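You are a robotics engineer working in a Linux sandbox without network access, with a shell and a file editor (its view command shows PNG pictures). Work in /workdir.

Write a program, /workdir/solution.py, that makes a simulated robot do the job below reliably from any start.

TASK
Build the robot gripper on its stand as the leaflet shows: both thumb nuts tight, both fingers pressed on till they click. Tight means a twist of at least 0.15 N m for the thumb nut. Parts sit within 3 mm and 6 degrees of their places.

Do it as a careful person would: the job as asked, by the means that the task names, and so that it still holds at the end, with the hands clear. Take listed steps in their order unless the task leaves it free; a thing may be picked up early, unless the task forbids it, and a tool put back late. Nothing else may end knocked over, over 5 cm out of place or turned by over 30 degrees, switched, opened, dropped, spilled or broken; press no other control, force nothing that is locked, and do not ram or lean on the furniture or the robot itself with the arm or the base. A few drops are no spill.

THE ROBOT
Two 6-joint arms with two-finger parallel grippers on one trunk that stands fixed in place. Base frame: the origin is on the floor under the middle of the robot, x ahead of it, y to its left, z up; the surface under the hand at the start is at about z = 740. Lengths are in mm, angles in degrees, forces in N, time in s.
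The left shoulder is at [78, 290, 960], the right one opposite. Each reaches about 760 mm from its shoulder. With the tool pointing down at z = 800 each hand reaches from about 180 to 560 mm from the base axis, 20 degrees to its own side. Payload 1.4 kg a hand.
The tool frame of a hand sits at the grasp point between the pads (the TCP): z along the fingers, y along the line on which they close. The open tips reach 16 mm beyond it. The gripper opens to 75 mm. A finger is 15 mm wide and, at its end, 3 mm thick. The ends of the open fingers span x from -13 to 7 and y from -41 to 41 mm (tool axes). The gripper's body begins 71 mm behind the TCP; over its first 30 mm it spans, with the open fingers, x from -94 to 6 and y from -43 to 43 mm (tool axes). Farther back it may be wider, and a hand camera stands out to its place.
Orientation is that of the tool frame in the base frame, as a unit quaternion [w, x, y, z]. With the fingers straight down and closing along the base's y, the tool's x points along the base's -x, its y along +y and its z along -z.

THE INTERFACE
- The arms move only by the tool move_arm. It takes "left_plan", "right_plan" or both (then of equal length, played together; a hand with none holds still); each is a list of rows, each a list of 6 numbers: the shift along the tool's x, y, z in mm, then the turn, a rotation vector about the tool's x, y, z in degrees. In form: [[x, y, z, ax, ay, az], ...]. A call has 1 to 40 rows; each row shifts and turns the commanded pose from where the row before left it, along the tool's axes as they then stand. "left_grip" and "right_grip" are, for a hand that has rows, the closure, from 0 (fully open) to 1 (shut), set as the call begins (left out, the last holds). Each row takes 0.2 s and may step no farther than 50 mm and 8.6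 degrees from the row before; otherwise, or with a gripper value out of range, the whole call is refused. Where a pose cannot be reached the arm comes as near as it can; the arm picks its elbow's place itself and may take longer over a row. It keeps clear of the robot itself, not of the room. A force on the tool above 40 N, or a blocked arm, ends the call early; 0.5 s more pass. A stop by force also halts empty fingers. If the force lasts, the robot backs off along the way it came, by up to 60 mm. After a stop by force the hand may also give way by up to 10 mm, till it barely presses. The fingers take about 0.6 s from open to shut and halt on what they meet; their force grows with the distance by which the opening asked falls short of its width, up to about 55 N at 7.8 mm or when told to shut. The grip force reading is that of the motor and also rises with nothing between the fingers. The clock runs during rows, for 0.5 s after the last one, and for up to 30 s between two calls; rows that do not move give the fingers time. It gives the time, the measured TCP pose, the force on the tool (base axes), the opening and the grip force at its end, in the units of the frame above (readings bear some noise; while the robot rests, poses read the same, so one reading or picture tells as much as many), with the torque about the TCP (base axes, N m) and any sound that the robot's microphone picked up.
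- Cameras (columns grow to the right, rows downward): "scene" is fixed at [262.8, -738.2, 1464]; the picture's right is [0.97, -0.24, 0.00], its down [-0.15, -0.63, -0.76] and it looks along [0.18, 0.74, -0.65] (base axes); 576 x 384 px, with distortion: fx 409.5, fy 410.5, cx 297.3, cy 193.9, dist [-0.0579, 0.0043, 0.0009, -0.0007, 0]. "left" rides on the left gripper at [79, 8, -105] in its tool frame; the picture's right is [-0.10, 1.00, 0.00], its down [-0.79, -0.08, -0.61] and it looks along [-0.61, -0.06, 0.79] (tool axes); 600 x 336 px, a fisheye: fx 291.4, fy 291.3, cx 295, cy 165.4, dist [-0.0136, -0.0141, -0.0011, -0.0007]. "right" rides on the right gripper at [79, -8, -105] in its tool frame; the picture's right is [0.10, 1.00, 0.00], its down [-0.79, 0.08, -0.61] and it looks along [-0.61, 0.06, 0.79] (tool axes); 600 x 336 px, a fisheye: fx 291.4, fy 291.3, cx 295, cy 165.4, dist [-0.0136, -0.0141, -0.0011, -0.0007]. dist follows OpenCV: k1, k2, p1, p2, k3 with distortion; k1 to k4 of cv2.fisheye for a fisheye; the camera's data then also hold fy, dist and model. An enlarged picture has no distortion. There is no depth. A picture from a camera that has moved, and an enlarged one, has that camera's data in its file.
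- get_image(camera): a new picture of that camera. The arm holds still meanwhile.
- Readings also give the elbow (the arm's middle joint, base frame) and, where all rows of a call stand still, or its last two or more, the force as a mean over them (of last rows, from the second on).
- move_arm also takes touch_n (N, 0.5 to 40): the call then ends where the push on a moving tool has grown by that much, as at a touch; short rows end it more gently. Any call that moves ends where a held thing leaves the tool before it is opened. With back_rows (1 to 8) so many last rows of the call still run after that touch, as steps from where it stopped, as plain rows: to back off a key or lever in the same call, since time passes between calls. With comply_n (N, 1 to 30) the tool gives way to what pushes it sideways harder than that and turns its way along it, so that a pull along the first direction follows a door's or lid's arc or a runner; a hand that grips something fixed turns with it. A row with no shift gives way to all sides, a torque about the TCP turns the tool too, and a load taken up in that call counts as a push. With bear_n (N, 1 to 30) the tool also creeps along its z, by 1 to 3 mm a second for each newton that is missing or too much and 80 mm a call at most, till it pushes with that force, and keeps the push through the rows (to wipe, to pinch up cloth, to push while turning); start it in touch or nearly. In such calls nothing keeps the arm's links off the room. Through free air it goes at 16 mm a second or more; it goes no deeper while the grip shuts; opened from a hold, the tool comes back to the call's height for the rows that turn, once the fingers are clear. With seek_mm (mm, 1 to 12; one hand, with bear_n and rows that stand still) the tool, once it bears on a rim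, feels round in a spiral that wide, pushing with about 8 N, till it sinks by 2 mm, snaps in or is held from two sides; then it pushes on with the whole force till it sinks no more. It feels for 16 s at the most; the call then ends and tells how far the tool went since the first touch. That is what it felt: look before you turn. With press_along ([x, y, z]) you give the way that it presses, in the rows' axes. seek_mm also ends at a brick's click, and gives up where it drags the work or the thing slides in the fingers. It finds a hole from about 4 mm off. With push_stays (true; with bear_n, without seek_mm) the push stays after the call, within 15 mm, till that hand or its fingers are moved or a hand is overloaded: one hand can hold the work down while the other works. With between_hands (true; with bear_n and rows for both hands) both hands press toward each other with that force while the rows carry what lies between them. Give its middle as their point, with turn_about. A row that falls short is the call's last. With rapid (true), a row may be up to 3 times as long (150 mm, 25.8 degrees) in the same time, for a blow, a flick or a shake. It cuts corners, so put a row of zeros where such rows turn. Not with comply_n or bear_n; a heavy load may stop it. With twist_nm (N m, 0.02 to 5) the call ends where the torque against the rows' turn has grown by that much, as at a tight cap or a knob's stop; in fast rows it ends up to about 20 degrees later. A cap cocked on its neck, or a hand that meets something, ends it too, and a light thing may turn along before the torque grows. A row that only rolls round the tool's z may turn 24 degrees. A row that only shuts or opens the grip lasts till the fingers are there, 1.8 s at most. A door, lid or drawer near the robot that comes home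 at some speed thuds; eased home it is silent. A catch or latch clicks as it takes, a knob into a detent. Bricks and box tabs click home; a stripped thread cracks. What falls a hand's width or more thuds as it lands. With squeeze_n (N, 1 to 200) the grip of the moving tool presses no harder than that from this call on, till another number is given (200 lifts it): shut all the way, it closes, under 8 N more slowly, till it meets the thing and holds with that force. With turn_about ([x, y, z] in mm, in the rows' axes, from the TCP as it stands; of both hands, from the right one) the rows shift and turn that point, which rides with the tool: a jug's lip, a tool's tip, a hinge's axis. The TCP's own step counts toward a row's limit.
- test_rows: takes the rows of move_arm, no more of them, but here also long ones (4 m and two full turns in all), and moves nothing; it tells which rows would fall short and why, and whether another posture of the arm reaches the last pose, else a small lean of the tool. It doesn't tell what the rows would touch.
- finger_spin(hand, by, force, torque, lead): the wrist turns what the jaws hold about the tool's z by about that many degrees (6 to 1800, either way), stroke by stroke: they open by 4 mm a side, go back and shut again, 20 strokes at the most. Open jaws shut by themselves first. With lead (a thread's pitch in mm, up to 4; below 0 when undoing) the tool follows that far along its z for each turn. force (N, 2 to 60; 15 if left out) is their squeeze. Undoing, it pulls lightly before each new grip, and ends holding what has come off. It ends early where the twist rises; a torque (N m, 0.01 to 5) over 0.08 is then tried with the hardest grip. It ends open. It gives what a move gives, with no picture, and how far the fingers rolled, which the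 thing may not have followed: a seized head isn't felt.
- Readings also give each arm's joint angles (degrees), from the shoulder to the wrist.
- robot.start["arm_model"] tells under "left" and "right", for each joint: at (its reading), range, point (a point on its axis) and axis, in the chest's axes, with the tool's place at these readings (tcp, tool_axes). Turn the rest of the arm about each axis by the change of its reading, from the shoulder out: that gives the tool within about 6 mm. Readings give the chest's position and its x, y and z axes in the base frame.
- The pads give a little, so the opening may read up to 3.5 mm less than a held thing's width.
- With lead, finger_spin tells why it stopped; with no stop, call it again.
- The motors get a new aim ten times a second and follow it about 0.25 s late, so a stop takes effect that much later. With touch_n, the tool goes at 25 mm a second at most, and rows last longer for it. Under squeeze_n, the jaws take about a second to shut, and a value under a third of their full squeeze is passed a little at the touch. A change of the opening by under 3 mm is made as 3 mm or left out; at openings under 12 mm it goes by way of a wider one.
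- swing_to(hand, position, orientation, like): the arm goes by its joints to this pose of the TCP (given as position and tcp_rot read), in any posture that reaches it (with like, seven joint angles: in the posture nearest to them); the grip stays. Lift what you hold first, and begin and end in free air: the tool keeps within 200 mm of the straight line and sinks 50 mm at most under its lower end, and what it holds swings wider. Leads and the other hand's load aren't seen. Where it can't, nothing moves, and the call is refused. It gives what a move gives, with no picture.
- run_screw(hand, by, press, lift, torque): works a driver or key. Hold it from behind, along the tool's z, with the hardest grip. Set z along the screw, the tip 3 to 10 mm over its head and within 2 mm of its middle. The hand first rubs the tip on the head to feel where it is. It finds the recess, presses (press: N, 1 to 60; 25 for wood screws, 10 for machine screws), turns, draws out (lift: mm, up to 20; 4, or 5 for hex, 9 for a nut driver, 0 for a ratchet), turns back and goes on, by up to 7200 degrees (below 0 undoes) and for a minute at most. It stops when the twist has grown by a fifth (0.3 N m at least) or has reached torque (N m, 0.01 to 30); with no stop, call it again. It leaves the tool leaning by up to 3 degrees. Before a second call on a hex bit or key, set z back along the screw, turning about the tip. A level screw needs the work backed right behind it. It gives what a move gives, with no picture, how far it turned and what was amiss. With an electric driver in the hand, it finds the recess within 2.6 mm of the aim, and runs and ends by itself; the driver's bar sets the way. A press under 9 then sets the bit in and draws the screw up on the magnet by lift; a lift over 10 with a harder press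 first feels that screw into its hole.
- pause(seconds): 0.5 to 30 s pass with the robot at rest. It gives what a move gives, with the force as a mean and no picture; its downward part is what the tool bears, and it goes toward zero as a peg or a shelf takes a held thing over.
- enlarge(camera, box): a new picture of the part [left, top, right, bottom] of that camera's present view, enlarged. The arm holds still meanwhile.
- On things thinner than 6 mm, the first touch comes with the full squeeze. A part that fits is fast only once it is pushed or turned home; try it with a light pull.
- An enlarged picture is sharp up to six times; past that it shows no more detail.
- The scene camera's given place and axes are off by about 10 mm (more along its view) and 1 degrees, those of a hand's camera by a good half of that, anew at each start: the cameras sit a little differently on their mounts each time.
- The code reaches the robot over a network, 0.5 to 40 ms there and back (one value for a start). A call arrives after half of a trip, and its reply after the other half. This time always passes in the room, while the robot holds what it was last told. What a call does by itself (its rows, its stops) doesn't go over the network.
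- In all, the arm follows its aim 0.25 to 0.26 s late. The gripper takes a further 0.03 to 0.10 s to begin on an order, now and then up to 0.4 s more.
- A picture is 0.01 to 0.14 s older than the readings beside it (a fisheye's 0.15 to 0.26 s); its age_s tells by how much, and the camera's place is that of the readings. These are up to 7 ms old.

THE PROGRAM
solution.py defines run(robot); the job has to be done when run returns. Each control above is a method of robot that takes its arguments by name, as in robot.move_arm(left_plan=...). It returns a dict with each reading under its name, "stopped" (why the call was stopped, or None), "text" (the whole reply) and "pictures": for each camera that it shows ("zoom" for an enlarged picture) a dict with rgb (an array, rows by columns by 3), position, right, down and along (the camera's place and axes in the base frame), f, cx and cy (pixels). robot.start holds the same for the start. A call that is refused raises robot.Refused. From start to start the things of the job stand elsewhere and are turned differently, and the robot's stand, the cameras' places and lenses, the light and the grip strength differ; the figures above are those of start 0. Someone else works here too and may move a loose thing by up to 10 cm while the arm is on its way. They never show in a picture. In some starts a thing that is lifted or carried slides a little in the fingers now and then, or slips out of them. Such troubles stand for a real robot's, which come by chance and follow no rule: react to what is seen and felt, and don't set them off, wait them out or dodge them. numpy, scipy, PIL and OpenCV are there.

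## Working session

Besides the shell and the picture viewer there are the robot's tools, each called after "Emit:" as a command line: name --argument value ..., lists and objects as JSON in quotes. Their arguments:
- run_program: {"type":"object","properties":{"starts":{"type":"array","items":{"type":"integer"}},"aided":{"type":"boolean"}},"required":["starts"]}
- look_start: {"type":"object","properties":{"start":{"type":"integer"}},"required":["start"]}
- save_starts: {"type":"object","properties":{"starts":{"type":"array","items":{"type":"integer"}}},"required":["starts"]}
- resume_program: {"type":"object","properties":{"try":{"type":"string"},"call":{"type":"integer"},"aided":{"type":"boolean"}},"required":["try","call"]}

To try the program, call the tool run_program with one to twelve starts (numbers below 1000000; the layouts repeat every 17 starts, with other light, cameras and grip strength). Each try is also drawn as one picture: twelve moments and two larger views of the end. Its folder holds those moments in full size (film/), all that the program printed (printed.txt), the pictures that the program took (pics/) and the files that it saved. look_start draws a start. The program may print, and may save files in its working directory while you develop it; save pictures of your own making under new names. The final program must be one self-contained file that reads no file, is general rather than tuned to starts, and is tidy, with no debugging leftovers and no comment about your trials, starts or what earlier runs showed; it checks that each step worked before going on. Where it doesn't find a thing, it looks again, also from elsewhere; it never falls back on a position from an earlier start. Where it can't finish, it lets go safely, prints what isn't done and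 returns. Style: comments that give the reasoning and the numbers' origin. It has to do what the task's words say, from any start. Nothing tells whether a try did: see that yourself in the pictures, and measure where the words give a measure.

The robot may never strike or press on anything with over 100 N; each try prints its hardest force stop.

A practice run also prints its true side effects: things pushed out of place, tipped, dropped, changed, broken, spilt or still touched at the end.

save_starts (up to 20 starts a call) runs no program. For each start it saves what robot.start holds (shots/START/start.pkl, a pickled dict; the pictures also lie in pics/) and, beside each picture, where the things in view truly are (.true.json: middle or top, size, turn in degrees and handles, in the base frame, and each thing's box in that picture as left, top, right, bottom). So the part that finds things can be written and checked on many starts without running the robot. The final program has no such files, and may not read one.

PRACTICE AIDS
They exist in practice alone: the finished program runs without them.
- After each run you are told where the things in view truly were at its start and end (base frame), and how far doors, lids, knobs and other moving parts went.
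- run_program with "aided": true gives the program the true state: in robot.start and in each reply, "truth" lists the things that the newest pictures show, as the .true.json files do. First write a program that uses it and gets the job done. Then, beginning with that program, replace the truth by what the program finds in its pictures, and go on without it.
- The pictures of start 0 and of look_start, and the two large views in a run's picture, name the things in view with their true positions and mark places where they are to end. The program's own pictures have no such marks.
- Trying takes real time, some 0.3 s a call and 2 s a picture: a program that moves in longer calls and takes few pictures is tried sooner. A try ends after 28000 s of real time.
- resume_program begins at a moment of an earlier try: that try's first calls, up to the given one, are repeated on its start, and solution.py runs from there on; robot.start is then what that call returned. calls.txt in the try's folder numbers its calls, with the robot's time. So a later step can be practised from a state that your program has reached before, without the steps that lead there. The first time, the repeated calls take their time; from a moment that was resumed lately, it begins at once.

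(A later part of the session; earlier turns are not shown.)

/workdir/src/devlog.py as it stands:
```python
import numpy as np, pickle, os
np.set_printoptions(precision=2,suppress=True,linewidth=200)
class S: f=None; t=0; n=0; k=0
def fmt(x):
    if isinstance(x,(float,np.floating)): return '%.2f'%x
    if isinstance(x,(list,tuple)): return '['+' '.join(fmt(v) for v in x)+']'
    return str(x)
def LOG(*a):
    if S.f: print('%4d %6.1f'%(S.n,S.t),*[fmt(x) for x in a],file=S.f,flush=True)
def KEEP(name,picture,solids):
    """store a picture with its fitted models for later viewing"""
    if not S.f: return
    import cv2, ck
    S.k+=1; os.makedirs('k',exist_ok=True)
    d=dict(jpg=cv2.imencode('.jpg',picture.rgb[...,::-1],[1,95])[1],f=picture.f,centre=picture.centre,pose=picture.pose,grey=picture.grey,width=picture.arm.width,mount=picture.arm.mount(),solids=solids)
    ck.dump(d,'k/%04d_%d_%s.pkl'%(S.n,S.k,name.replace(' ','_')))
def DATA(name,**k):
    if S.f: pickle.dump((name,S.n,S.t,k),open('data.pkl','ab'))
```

```bash
cd /workdir && wc -l src/*.py dev/*.py && cat dev/cfg.json && cat src/a_geom.py src/b_fit.py src/c_chain.py
```

```text
   274 src/a_geom.py
   204 src/b_fit.py
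   107 src/c_chain.py
   171 src/d_shapes.py
    18 src/devlog.py
   255 src/e_arm.py
   213 src/f_space.py
   182 src/g_look.py
   281 src/h_find.py
   258 src/i_grasp.py
   363 src/j_work.py
    66 dev/calan.py
    42 dev/calan2.py
    20 dev/calan3.py
    27 dev/calan4.py
    27 dev/calan5.py
    40 dev/calan6.py
    18 dev/calan7.py
    15 dev/chk.py
    24 dev/ck.py
     3 dev/cu.py
    14 dev/da.py
    28 dev/dettest.py
    28 dev/devrun.py
    27 dev/exp1.py
    22 dev/kv.py
    88 dev/lib0.py
    32 dev/lib1.py
    15 dev/mont.py
    20 dev/plantest.py
    83 dev/pm.py
    22 dev/rackfit.py
    18 dev/sv.py
    30 dev/tints.py
    51 dev/viz.py
    18 dev/wrap.py
  3104 total
{"resume":"/workdir/runs/016_start25/ck_found.pkl","until":5}
import cv2
import numpy as np
from scipy.spatial import ConvexHull
from scipy.spatial.transform import Rotation

cv2.setNumThreads(1)
from devlog import LOG, KEEP, DATA  # dev


# ----------------------------------------------------------------------------------------------
# Poses: 4 x 4 matrices, in mm. Small changes are six numbers: a shift (mm) and a turn (degrees).
# ----------------------------------------------------------------------------------------------

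def turn(vector):
    """Rotation matrix of a rotation vector in degrees."""
    return cv2.Rodrigues(np.radians(np.asarray(vector, float)))[0]


def turn_of(matrix):
    """Rotation vector in degrees of a rotation matrix."""
    m = matrix
    v = np.array([m[2, 1] - m[1, 2], m[0, 2] - m[2, 0], m[1, 0] - m[0, 1]]) / 2
    sin, cos = np.sqrt(v @ v), (m[0, 0] + m[1, 1] + m[2, 2] - 1) / 2
    if cos < -0.9:
        return Rotation.from_matrix(m[:3, :3]).as_rotvec(degrees=True)
    return np.degrees(v * (np.arctan2(sin, cos) / sin if sin > 1e-9 else 1.0))


def rot_x(degrees):
    return turn([degrees, 0, 0])


def rot_y(degrees):
    return turn([0, degrees, 0])


def rot_z(degrees):
    return turn([0, 0, degrees])


def pose(rotation=None, place=(0, 0, 0)):
    out = np.eye(4)
    if rotation is not None:
        out[:3, :3] = rotation
    out[:3, 3] = place
    return out


def shift(x=0.0, y=0.0, z=0.0):
    return pose(None, (x, y, z))


def inv(T):
    return pose(T[:3, :3].T, -T[:3, :3].T @ T[:3, 3])


def delta(six):
    return pose(turn(six[3:6]), six[:3])


def about(point, six):
    """A small change whose turn is about a point."""
    R = turn(six[3:6])
    return pose(R, point + six[:3] - R @ point)


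def delta_of(T):
    return np.concatenate([T[:3, 3], turn_of(T)])


def apply(T, points):
    return np.asarray(points, float) @ T[:3, :3].T + T[:3, 3]


def norm(v):
    return np.sqrt(np.sum(np.square(v), axis=-1))


def unit(v):
    return v / np.maximum(norm(v), 1e-12)[..., None]


def wrap(degrees, period=360.0):
    return (degrees + period / 2) % period - period / 2


def heading(T):
    """Direction of a frame's x axis in the ground plane, in degrees."""
    return np.degrees(np.arctan2(T[1, 0], T[0, 0]))


def lean(T):
    """Angle of a frame's z axis from the upright, in degrees."""
    return np.degrees(np.arccos(np.clip(T[2, 2], -1, 1)))


# ----------------------------------------------------------------------------------------------
# Solid models: unions of convex pieces, less convex holes.
# ----------------------------------------------------------------------------------------------

EDGE_STEP = 0.7  # mm between the points that stand for an edge


class Hull:
    """A convex piece given by its corners."""

    def __init__(self, corners, tint=None, drawn=True):
        self.corners, self.tint, self.drawn = np.array(corners, float), tint, drawn
        self.hull = ConvexHull(self.corners)
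        planes = self.hull.equations
        self.planes = planes[np.unique(planes.round(5), axis=0, return_index=True)[1]]

    def depth(self, points):
        """How far points lie outside (below 0: inside)."""
        return (points @ self.planes[:, :3].T + self.planes[:, 3]).max(-1)

    def span(self, eye, rays):
        """Where the lines eye + t * ray enter and leave the piece."""
        slope = self.planes[:, :3] @ rays.T
        slope[np.abs(slope) < 1e-12] = 1e-12
        t = -(self.planes[:, :3] @ eye + self.planes[:, 3])[:, None] / slope
        return np.where(slope < 0, t, -1e9).max(0), np.where(slope > 0, t, 1e9).min(0)

    def edges(self):
        hull = self.hull
        for i, face in enumerate(hull.simplices):
            for k, j in enumerate(hull.neighbors[i]):
                if j > i and hull.equations[i, :3] @ hull.equations[j, :3] < 0.98:
                    a, b = self.corners[np.delete(face, k)]
                    n = max(1, int(norm(b - a) / EDGE_STEP))
                    yield a + np.outer((np.arange(n) + 0.5) / n, b - a), np.tile(unit(b - a), (n, 1))

    def outline(self, eye):
        return []

    def skin(self, step):
        for a, b, c in self.corners[self.hull.simplices]:
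            n = int(max(norm(b - a), norm(c - a), norm(c - b)) / step) + 1
            i, j = np.array([(i, j) for i in range(n + 1) for j in range(n + 1 - i)]).T[:, :, None] / n
            yield a + i * (b - a) + j * (c - a)


class Rod:
    """An upright cylinder, or a cone's stump where a top radius is given."""

    def __init__(self, x, y, radius, z0, z1, tint=None, top=None, drawn=True):
        self.xy, self.z0, self.z1, self.tint, self.drawn = np.array([x, y], float), z0, z1, tint, drawn
        self.r0, self.r1 = radius, radius if top is None else top
        self.corners = np.vstack([self.ring(self.r0, z0, 12)[0], self.ring(self.r1, z1, 12)[0]])

    def ring(self, radius, z, n):
        a = np.arange(n) * 2 * np.pi / n
        return (np.c_[self.xy + radius * np.c_[np.cos(a), np.sin(a)], np.full(n, z)],
                np.c_[-np.sin(a), np.cos(a), np.zeros(n)])

    def radius(self, z):
        return self.r0 + (self.r1 - self.r0) * (z - self.z0) / (self.z1 - self.z0)

    def depth(self, points):
        z = points[..., 2]
        return np.maximum(norm(points[..., :2] - self.xy) - self.radius(z), np.maximum(self.z0 - z, z - self.z1))

    def span(self, eye, rays):
        e, flat = eye[:2] - self.xy, rays[:, :2]
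        a = np.maximum((flat * flat).sum(1), 1e-12)
        mid = -(flat @ e) / a
        square = mid * mid - (e @ e - min(self.r0, self.r1) ** 2) / a
        half = np.where(square > 0, np.sqrt(np.abs(square)), -1.0)
        dz = np.where(np.abs(rays[:, 2]) < 1e-12, 1e-12, rays[:, 2])
        ta, tb = (self.z0 - eye[2]) / dz, (self.z1 - eye[2]) / dz
        return np.maximum(mid - half, np.minimum(ta, tb)), np.minimum(mid + half, np.maximum(ta, tb))

    def edges(self):
        for radius, z in ((self.r0, self.z0), (self.r1, self.z1)):
            yield self.ring(radius, z, 4 * max(3, int(np.pi * radius / EDGE_STEP / 2)))

    def outline(self, eye):
        """The two lines along which the line of sight grazes the side."""
        e = eye[:2] - self.xy
        far = norm(e)
        if far <= self.r0 or self.r0 != self.r1:
            return []
        n = max(1, int((self.z1 - self.z0) / EDGE_STEP))
        z = self.z0 + (np.arange(n) + 0.5) * (self.z1 - self.z0) / n
        angles = np.arctan2(e[1], e[0]) + np.array([-1, 1]) * np.arccos(self.r0 / far)
        return [(np.c_[np.tile(self.xy + self.r0 * np.array([np.cos(a), np.sin(a)]), (n, 1)), z],
                 np.tile([0.0, 0.0, 1.0], (n, 1))) for a in angles]

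    def skin(self, step):
        for z in np.linspace(self.z0, self.z1, int((self.z1 - self.z0) / step) + 2):
            for radius in np.arange(self.radius(z), 0, -step)[:None if z in (self.z0, self.z1) else 1]:
                yield self.ring(radius, z, int(2 * np.pi * radius / step) + 3)[0]


def block(x, y, z, tint=None, taper=0.0, drawn=True):
    """A box over the three ranges (one number: plus and minus that); taper draws its top face in."""
    (x0, x1), (y0, y1) = [(-r, r) if np.isscalar(r) else r for r in (x, y)]
    return Hull([(a, b, h) for h, d in ((z[0], 0.0), (z[1], taper))
                 for a in (x0 + d, x1 - d) for b in (y0 + d, y1 - d)], tint, drawn)


class Model:
    """The shape of a thing, with the creases and outlines that a picture would show."""

    def __init__(self, pieces, holes=()):
        self.pieces, self.holes = list(pieces), list(holes)
        self.corners = np.vstack([p.corners for p in self.pieces])
        self.low, self.high = self.corners.min(0), self.corners.max(0)
        self.middle = (self.low + self.high) / 2
        self.radius = norm(self.corners - self.middle).max()
        self.cuts = [[h for h in self.holes if (h.corners.min(0) < p.corners.max(0)).all()
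                      and (h.corners.max(0) > p.corners.min(0)).all()] for p in self.pieces]
        self._creases = self._skin = None

    def depth(self, points):
        return np.min([piece.depth(points) for piece in self.pieces], 0)

    def skin(self):
        """Points all over the surface, no more than about 3 mm apart."""
        if self._skin is None:
            points = np.vstack([p for piece in self.pieces for p in piece.skin(2.0)])
            points = points[self.depth(points) > -0.5]
            for hole in self.holes:
                points = points[hole.depth(points) > 0.01]
            outward = np.argsort(-norm(points - self.middle))
            self._skin = points[outward][np.unique(np.floor(points[outward] / 2.5), axis=0, return_index=True)[1]]
        return self._skin

    def piece_at(self, points):
        """Index of the piece that holds each point, or -1."""
        index = np.full(points.shape[:-1], -1)
        for i, piece in enumerate(self.pieces):
            index[piece.depth(points) < 0] = i
        for hole in self.holes:
            index[hole.depth(points) < 0] = -1
        return index

    def creases(self):
        """Points and directions of the pieces' edges, less those buried or lying in a plain face."""
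        if self._creases is None:
            found = [e for p in self.pieces + self.holes if p.drawn for e in p.edges()]
            points, along = (np.vstack(v) for v in zip(*found))
            side = unit(np.cross(along, [0.31, 0.57, 0.76]))
            angle = np.arange(16)[:, None, None] * np.pi / 8 + 0.01
            ring = self.piece_at(points + 0.1 * (np.cos(angle) * side + np.sin(angle) * np.cross(along, side)))
            filled = (ring >= 0).sum(0)
            names = [p.tint for p in self.pieces]
            tint = np.array([names.index(n) for n in names])[ring]
            mixed = np.where(ring >= 0, tint, -1).max(0) != np.where(ring >= 0, tint, 999).min(0)
            keep = (filled > 0) & (filled < 16) & ((filled != 8) | mixed)
            self._creases = points[keep], along[keep]
        return self._creases

    def lines(self, eye):
        found = [self.creases()] + [o for p in self.pieces if p.drawn for o in p.outline(eye)]
        return (np.vstack(v) for v in zip(*found))

    def hit(self, eye, rays):
        """For lines eye + t * ray: t at the first solid met (inf: none), and that piece's index."""
        first, which = np.full(len(rays), np.inf), np.full(len(rays), -1)
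        to = self.middle - eye
        near = np.flatnonzero((rays @ to) ** 2 > (to @ to - self.radius ** 2) * (rays * rays).sum(1))
        if len(near):
            rays, best, index = rays[near], first[near], which[near]
            gaps = {id(h): h.span(eye, rays) for h in self.holes}
            for i, (piece, cuts) in enumerate(zip(self.pieces, self.cuts)):
                enter, leave = piece.span(eye, rays)
                for hole in cuts + cuts[:-1]:
                    a, b = gaps[id(hole)]
                    enter = np.where((a <= enter) & (b > enter), b, enter)
                met = (leave > enter + 1e-4) & (enter < best) & (leave > 0)
                best[met], index[met] = enter[met], i
            first[near], which[near] = best, index
        return first, which
from a_geom import *
from functools import cached_property


# ----------------------------------------------------------------------------------------------
# Pictures, and the fitting of models to their edges.
# ----------------------------------------------------------------------------------------------

# Brightness, strength of colour and hue (degrees) against the table's grey: the ranges that take in
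# about nine tenths of the pixels of each material, in light and in shade.
ANY = (-999, 999)
TINTS = {"orange": (ANY, (0.5, 9), (-20, 12)), "brass": (ANY, (0.6, 9), (12, 30)), "wood": (ANY, (0.3, 1.7), (4, 24)),
         "green": (ANY, (0.3, 9), (28, 140)), "blue": (ANY, (0.4, 9), (155, 205)), "navy": (ANY, (0.4, 9), (155, 205)),
         "black": ((-9, -0.7), (0, 0.9), ANY), "steel": ((-1.6, 9), (0, 0.5), ANY), "slate": ((-1.8, 0), (0, 0.25), ANY),
         "cream": ((-1, 9), (0, 0.35), ANY), "bright": ((-1.2, 9), (0, 0.35), ANY), "white": ((0.25, 9), (0, 0.35), ANY),
         "table": ((-0.75, 0.22), (0, 0.2), ANY)}


class Picture:
    """An enlarged picture, which is a plain pinhole view. Its frame: x right, y down, z along."""

    def __init__(self, data):
        self.rgb = np.asarray(data["rgb"])
        self.f, self.centre = float(data["f"]), np.array([data["cx"], data["cy"]], float)
        self.size = np.array(self.rgb.shape[1::-1])
        self.told = camera_pose(data)
        self.grey = None  # the bare table's colour, as this camera shows it

    def pixels(self, points):
        return self.f * points[..., :2] / np.maximum(points[..., 2:], 1.0) + self.centre

    def rays(self, pixels):
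        flat = (np.asarray(pixels, float) - self.centre) / self.f
        return np.concatenate([flat, np.ones(flat.shape[:-1] + (1,))], -1)

    def holds(self, pixels, margin=3):
        return ((pixels >= margin) & (pixels < self.size - 1 - margin)).all(-1)

    @cached_property
    def slopes(self):
        """Colour gradients, in units of the picture's grain. A logarithm evens out light and shade."""
        image = self.rgb.astype(np.float32)
        image = cv2.GaussianBlur(np.log(image + 0.35 * image.mean() + 4), (0, 0), 0.9)
        dx, dy = cv2.Scharr(image, -1, 1, 0) / 32, cv2.Scharr(image, -1, 0, 1) / 32
        grain = max(float(np.median(np.sqrt((dx * dx + dy * dy).sum(-1)))), 0.004)
        return dx / grain, dy / grain

    @cached_property
    def logs(self):
        """Logarithms of brightness, of red over blue, and of green over both."""
        logs = np.log(cv2.GaussianBlur(self.rgb.astype(np.float32), (0, 0), 1.0) + 6)
        return logs @ np.array([[1, 1, 1], [3, 0, -3], [-1.5, 3, -1.5]], np.float32).T / 3

    @cached_property
    def tints(self):
        """For each tint, the pixels that could have it."""
        light, red, green = np.moveaxis(self.logs - self.grey.astype(np.float32), -1, 0)
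        values = light, np.hypot(red, green), (np.degrees(np.arctan2(green, red)) + 90) % 360 - 90
        return {name: np.all([(v >= low) & (v <= high) for v, (low, high) in zip(values, ranges)], 0)
                for name, ranges in TINTS.items()}


def camera_pose(data):
    axes = np.array([data["right"], data["down"], data["along"]], float).T
    return pose(Rotation.from_matrix(axes).as_matrix(), data["position"])


def sample(image, pixels):
    pixels = pixels.astype(np.float32)
    return cv2.remap(image, pixels[..., 0], pixels[..., 1], cv2.INTER_LINEAR, borderMode=cv2.BORDER_CONSTANT)


def visible_edges(picture, model, T, others=(), spacing=5.0):
    """A model's edge points that the picture shows, about spacing pixels apart, with their normals
    in the picture. T is the model's pose in the camera; others are (model, pose) that may hide it."""
    eye = inv(T)[:3, 3]
    points, along = model.lines(eye)
    seen = apply(T, points)
    pixels = picture.pixels(seen)
    tangent = picture.pixels(seen + EDGE_STEP * along @ T[:3, :3].T) - pixels
    length = norm(tangent)
    marks = np.floor(np.cumsum(np.minimum(length, spacing)) / spacing + 1e-6)
    keep = np.flatnonzero((np.diff(marks, prepend=0) > 0) & picture.holds(pixels) & (seen[:, 2] > 20))
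    reach = 1 - 0.4 / norm(seen[keep])
    clear = model.hit(eye, points[keep] - eye)[0] > reach
    for other, where in others:
        back = inv(where)
        clear &= other.hit(back[:3, 3], seen[keep] @ back[:3, :3].T)[0] > reach
    keep = keep[clear]
    return points[keep], unit(tangent[keep])[:, ::-1] * [1, -1]


def edge_profiles(picture, pixels, normals, reach):
    """Edge strength across each model edge, from -reach to reach pixels."""
    steps = np.arange(-reach - 1, reach + 2)
    tangents = normals[:, ::-1] * [-1, 1]
    line = pixels[:, None] + steps[:, None] * normals[:, None]
    dx, dy = (sum(sample(g, line + s * tangents[:, None]) for s in (-1.7, 0, 1.7)) / 3 for g in picture.slopes)
    nx, ny = (normals[:, i, None, None].astype(np.float32) for i in (0, 1))
    across, slant = norm(dx * nx + dy * ny), norm(dx * ny - dy * nx)
    return across, slant


def edge_marks(picture, pixels, normals, reach):
    """Candidate edges across each model edge: offsets in pixels, and a belief from 0 to 1."""
    across, slant = edge_profiles(picture, pixels, normals, reach)
    before, here, after = across[:, :-2], across[:, 1:-1], across[:, 2:]
    peak = (here > before) & (here >= after)
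    offset = np.arange(-reach, reach + 1) + 0.5 * (after - before) / np.maximum(2 * here - before - after, 1e-6) * peak
    strength = np.maximum(here - 2.2 * slant[:, 1:-1] - 1.0, 0)
    belief = peak * strength / (strength + 3.0)
    best = np.argsort(-belief, 1)[:, :6]
    return np.take_along_axis(offset, best, 1), np.take_along_axis(belief, best, 1)


class Fit:
    """What fit() found: parameters, their covariance, and per term the count of visible edge points
    and the share of them that lie on an edge of the picture."""

    def __init__(self, values, covariance, counts, shares):
        self.values, self.covariance, self.counts, self.shares = values, covariance, counts, shares
        self.spread = np.sqrt(np.diag(covariance))
        self.share = float(np.dot(counts, shares) / max(1, sum(counts)))


def fit(terms, places, spread, reaches=(14, 7, 3), spacing=5.0):
    """Fit parameters so that model edges fall on picture edges.

    terms: (picture, model, what may hide it) each; places(values) gives each term's pose in its
    camera. spread: how far each parameter is expected to lie from zero. Each edge point is drawn to
    all picture edges within its reach by a weight that narrows step by step, so that a wrong
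    neighbour does not hold it."""
    spread = np.asarray(spread, float)
    values, prior = np.zeros(len(spread)), np.diag(spread ** -2.0)
    edges, moved = None, 0.0
    for reach in reaches:
        now = places(values)
        if edges is None or moved > 5:
            edges, moved = [visible_edges(*term[:2], T, term[2], spacing) for term, T in zip(terms, now)], 0.0
        counts = [len(points) for points, _ in edges]
        if not any(counts):
            return Fit(values, np.diag(spread ** 2), counts, [0.0] * len(terms))
        nudged = np.array([places(values + 1e-3 * e) for e in np.eye(len(values))])
        rows, marks = [], []
        for k, ((picture, _, _), (points, normals)) in enumerate(zip(terms, edges)):
            if len(points):
                pixels = picture.pixels(apply(now[k], points))
                others = picture.pixels(np.swapaxes(nudged[:, k, :3, :3] @ points.T + nudged[:, k, :3, 3:], 1, 2))
                rows.append(((others - pixels) * normals).sum(-1).T / 1e-3)
                marks.append(edge_marks(picture, pixels, normals, reach))
        rows, (offsets, beliefs) = np.vstack(rows), (np.vstack(v) for v in zip(*marks))
        step = np.zeros(len(values))
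        for width in np.repeat(np.geomspace(reach / 2, max(0.7, reach / 6), 4), 3):
            weight = beliefs * np.exp(-0.5 * ((offsets - (rows @ step)[:, None]) / width) ** 2)
            total = weight.sum(1)
            aim = (weight * offsets).sum(1) / np.maximum(total, 1e-9)
            # Neighbouring points err alike, so each counts as a tenth of a measurement.
            trust = 0.1 * total / (total + 0.15) / width ** 2
            information = rows.T @ (rows * trust[:, None]) + prior
            step = np.linalg.solve(information, rows.T @ (trust * aim) - prior @ values)
        values, moved = values + step, moved + np.abs(rows @ step).max()
    on_edge = np.minimum(1.5 * (beliefs * np.exp(-0.5 * ((offsets - (rows @ step)[:, None]) / 1.2) ** 2)).max(1), 1)
    shares = [float(s.mean()) if len(s) else 0.0 for s in np.split(on_edge, np.cumsum(counts)[:-1])]
    return Fit(values, np.linalg.inv(information), counts, shares)


def best_shift(picture, solids, reach, others=(), coarse=3):
    """Slide the edges of (model, pose in the camera) pairs over the picture by up to reach pixels.
    Gives the turn about the camera that brings them to the best match, and that match from 0 to 1."""
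    edges = [visible_edges(picture, model, T, [s for s in (*solids, *others) if s[1] is not T], 7.0) for model, T in solids]
    points = np.vstack([apply(T, points) for (points, _), (_, T) in zip(edges, solids)])
    normals = np.vstack([normals for _, normals in edges])
    if len(points) < 8:
        return np.eye(4), 0.0
    maps = direction_maps(picture, coarse)
    r = int(reach / coarse) + 1
    padded = np.pad(maps, ((0, 0), (r, r), (r, r)))
    cells = np.minimum((picture.pixels(points) / coarse).astype(int), np.array(maps.shape[:0:-1]) - 1)
    bins = np.round(np.arctan2(normals[:, 1], normals[:, 0]) / np.pi * len(maps)).astype(int) % len(maps)
    total = np.zeros((2 * r + 1, 2 * r + 1), np.float32)
    for (u, v), b in zip(cells, bins):
        total += padded[b, v:v + 2 * r + 1, u:u + 2 * r + 1]
    v, u = np.unravel_index(total.argmax(), total.shape)
    middle = points.mean(0)
    a, b = unit(middle), unit(picture.rays(picture.pixels(middle) + coarse * np.array([u - r, v - r])))
    return pose(turn(np.degrees(np.cross(a, b)))), float(total.max() / len(points))


def direction_maps(picture, coarse, count=12):
    """For each of count directions, a shrunk map of where the picture has edges that face that way."""
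    cache = picture.__dict__.setdefault("_maps", {})
    if coarse not in cache:
        dx, dy = picture.slopes
        xx, yy, xy = (cv2.blur((a * b).sum(-1), (3, 3)) for a, b in ((dx, dx), (dy, dy), (dx, dy)))
        strength = np.maximum(np.sqrt(np.hypot(xx - yy, 2 * xy)) - 2.0, 0)
        strength /= strength + 3.0
        angle = np.arctan2(2 * xy, xx - yy) / 2
        maps = []
        for k in range(count):
            one = strength * np.maximum(np.cos(2 * (angle - k * np.pi / count)), 0) ** 6
            one = cv2.dilate(one, np.ones((coarse, coarse), np.uint8))[coarse // 2::coarse, coarse // 2::coarse]
            maps.append(cv2.GaussianBlur(one, (0, 0), 0.6))
        cache[coarse] = np.array(maps)
    return cache[coarse]
from b_fit import *
from copy import copy


# ----------------------------------------------------------------------------------------------
# The arm's kinematics. Joint angles are six numbers in degrees; arrays of them are taken as well.
# ----------------------------------------------------------------------------------------------

JOINTS = [0, 1, 3, 4, 5, 6]  # of the seven angles in a reading, the third belongs to no joint


def spin(axis, degrees):
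    """Rotation matrices about the x, y or z axis (0, 1, 2) for an array of angles."""
    a = np.radians(degrees)
    out = np.zeros(np.shape(a) + (3, 3))
    i, j = (axis + 1) % 3, (axis + 2) % 3
    out[..., axis, axis] = 1
    out[..., i, i] = out[..., j, j] = np.cos(a)
    out[..., j, i] = np.sin(a)
    out[..., i, j] = -out[..., j, i]
    return out


def poses(rotations, places):
    out = np.zeros(np.broadcast_shapes(rotations.shape[:-2], np.shape(places)[:-1]) + (4, 4))
    out[..., :3, :3], out[..., :3, 3], out[..., 3, 3] = rotations, places, 1
    return out


class Chain:
    """An upright swivel, three parallel hinges, and two wrist axes that meet in a point. The
    lengths are taken from the robot's own arm model."""

    def __init__(self, model, chest):
        point, axis = np.array(model["point"], float)[JOINTS] + chest, np.array(model["axis"], float)[JOINTS]
        at = np.array(model["at"], float)[JOINTS]
        self.limits = np.array(model["range"], float)[JOINTS]
        self.sign = np.sign(axis[0, 2])  # the left arm mirrors the right one
        self.foot = np.r_[point[0, :2], point[1, 2]]
        self.shoulder = norm(point[1] - self.foot)
        self.upper, self.fore = norm(point[2] - point[1]), norm(point[3] - point[2])
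        self.crank = at[1] + at[2] - np.degrees(np.arccos((point[3, 2] - point[2, 2]) / self.fore))
        wrist = point[4] + axis[4] * (axis[4] @ (point[5] - point[4]))
        self.neck = norm(wrist - point[3])
        self.hand = np.array(model["tool_axes"], float) @ (np.array(model["tcp"]) + chest - wrist)
        self.tilt = np.eye(3)

    def moved(self, T):
        chain = copy(self)
        chain.foot, chain.tilt = apply(T, self.foot), T[:3, :3] @ self.tilt
        return chain

    def as_built(self, offset, tilt):
        """The same arm with its foot shifted and tilted, and with the lengths that pictures bear out."""
        chain = self.moved(about(self.foot, np.r_[offset, tilt, 0]))
        chain.upper, chain.fore, chain.neck = self.upper - 0.3, self.fore - 0.44, self.neck + 0.14
        chain.hand = self.hand + [-0.6, 0.2, -2.2]
        return chain

    def links(self, q):
        """Places of shoulder, elbow, wrist hinge and wrist point, and the rotations after joints 1, 4, 5, 6."""
        q = np.asarray(q, float)
        swivel = self.tilt @ spin(2, self.sign * q[..., 0])
        pitches = np.cumsum(q[..., 1:4], -1) - [0, self.crank, 0]
        places = [self.foot + self.shoulder * swivel[..., 0]]
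        for k, length in enumerate((self.upper, self.fore, self.neck)):
            a = np.radians(pitches[..., k, None])
            places.append(places[-1] + length * (np.sin(a) * swivel[..., 0] + np.cos(a) * swivel[..., 2]))
        pitched = swivel @ spin(1, pitches[..., 2])
        nodded = pitched @ spin(0, self.sign * (q[..., 4] - 90))
        return places, (swivel, pitched, nodded, nodded @ spin(2, self.sign * q[..., 5]))

    def tool(self, q):
        places, turns = self.links(q)
        return poses(turns[3], places[3] + turns[3] @ self.hand)

    def jacobian(self, q, point=None):
        """Shift (mm) of the TCP or another point and turn (degrees), in base axes, for each degree of each joint."""
        places, turns = self.links(q)
        axes = np.array([self.sign * turns[0][:, 2]] + [turns[0][:, 1]] * 3
                        + [self.sign * turns[1][:, 0], self.sign * turns[2][:, 2]])
        point = places[3] + turns[3] @ self.hand if point is None else point
        arms = point - np.array([self.foot] + places + places[3:])
        return np.vstack([np.radians(np.cross(axes, arms)).T, axes.T])

    def joints(self, T):
        """Joint angles, elbow up, for tool poses; NaN where the arm is too short."""
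        R = self.tilt.T @ T[..., :3, :3]
        wrist = (T[..., :3, 3] - self.foot) @ self.tilt - R @ self.hand
        azimuth = np.degrees(np.arctan2(wrist[..., 1], wrist[..., 0]))
        R = spin(2, -azimuth) @ R
        nod = -np.degrees(np.arcsin(np.clip(R[..., 1, 2], -1, 1)))
        pitch = np.degrees(np.arctan2(R[..., 0, 2], R[..., 2, 2])) % 360
        roll = np.degrees(np.arctan2(R[..., 1, 0], R[..., 1, 1]))
        r = norm(wrist[..., :2]) - self.shoulder - self.neck * np.sin(np.radians(pitch))
        z = wrist[..., 2] - self.neck * np.cos(np.radians(pitch))
        cos = (r * r + z * z - self.upper ** 2 - self.fore ** 2) / (2 * self.upper * self.fore)
        bend = np.arccos(np.where(np.abs(cos) <= 1, cos, np.nan))
        rise = np.degrees(np.arctan2(r, z) - np.arctan2(self.fore * np.sin(bend), self.upper + self.fore * cos))
        elbow = np.degrees(bend) + self.crank
        return np.stack([self.sign * azimuth, rise, elbow, pitch - rise - elbow,
                         90 + self.sign * nod, self.sign * roll], -1)

    def margin(self, q):
        """Degrees to the nearest joint limit, or to a stretched elbow; far below zero out of reach."""
        low = np.maximum(self.limits[:, 0], [-np.inf, -np.inf, self.crank + 15, -np.inf, -np.inf, -np.inf])
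        return np.nan_to_num(np.minimum(q - low, self.limits[:, 1] - q).min(-1), nan=-999.0)
```

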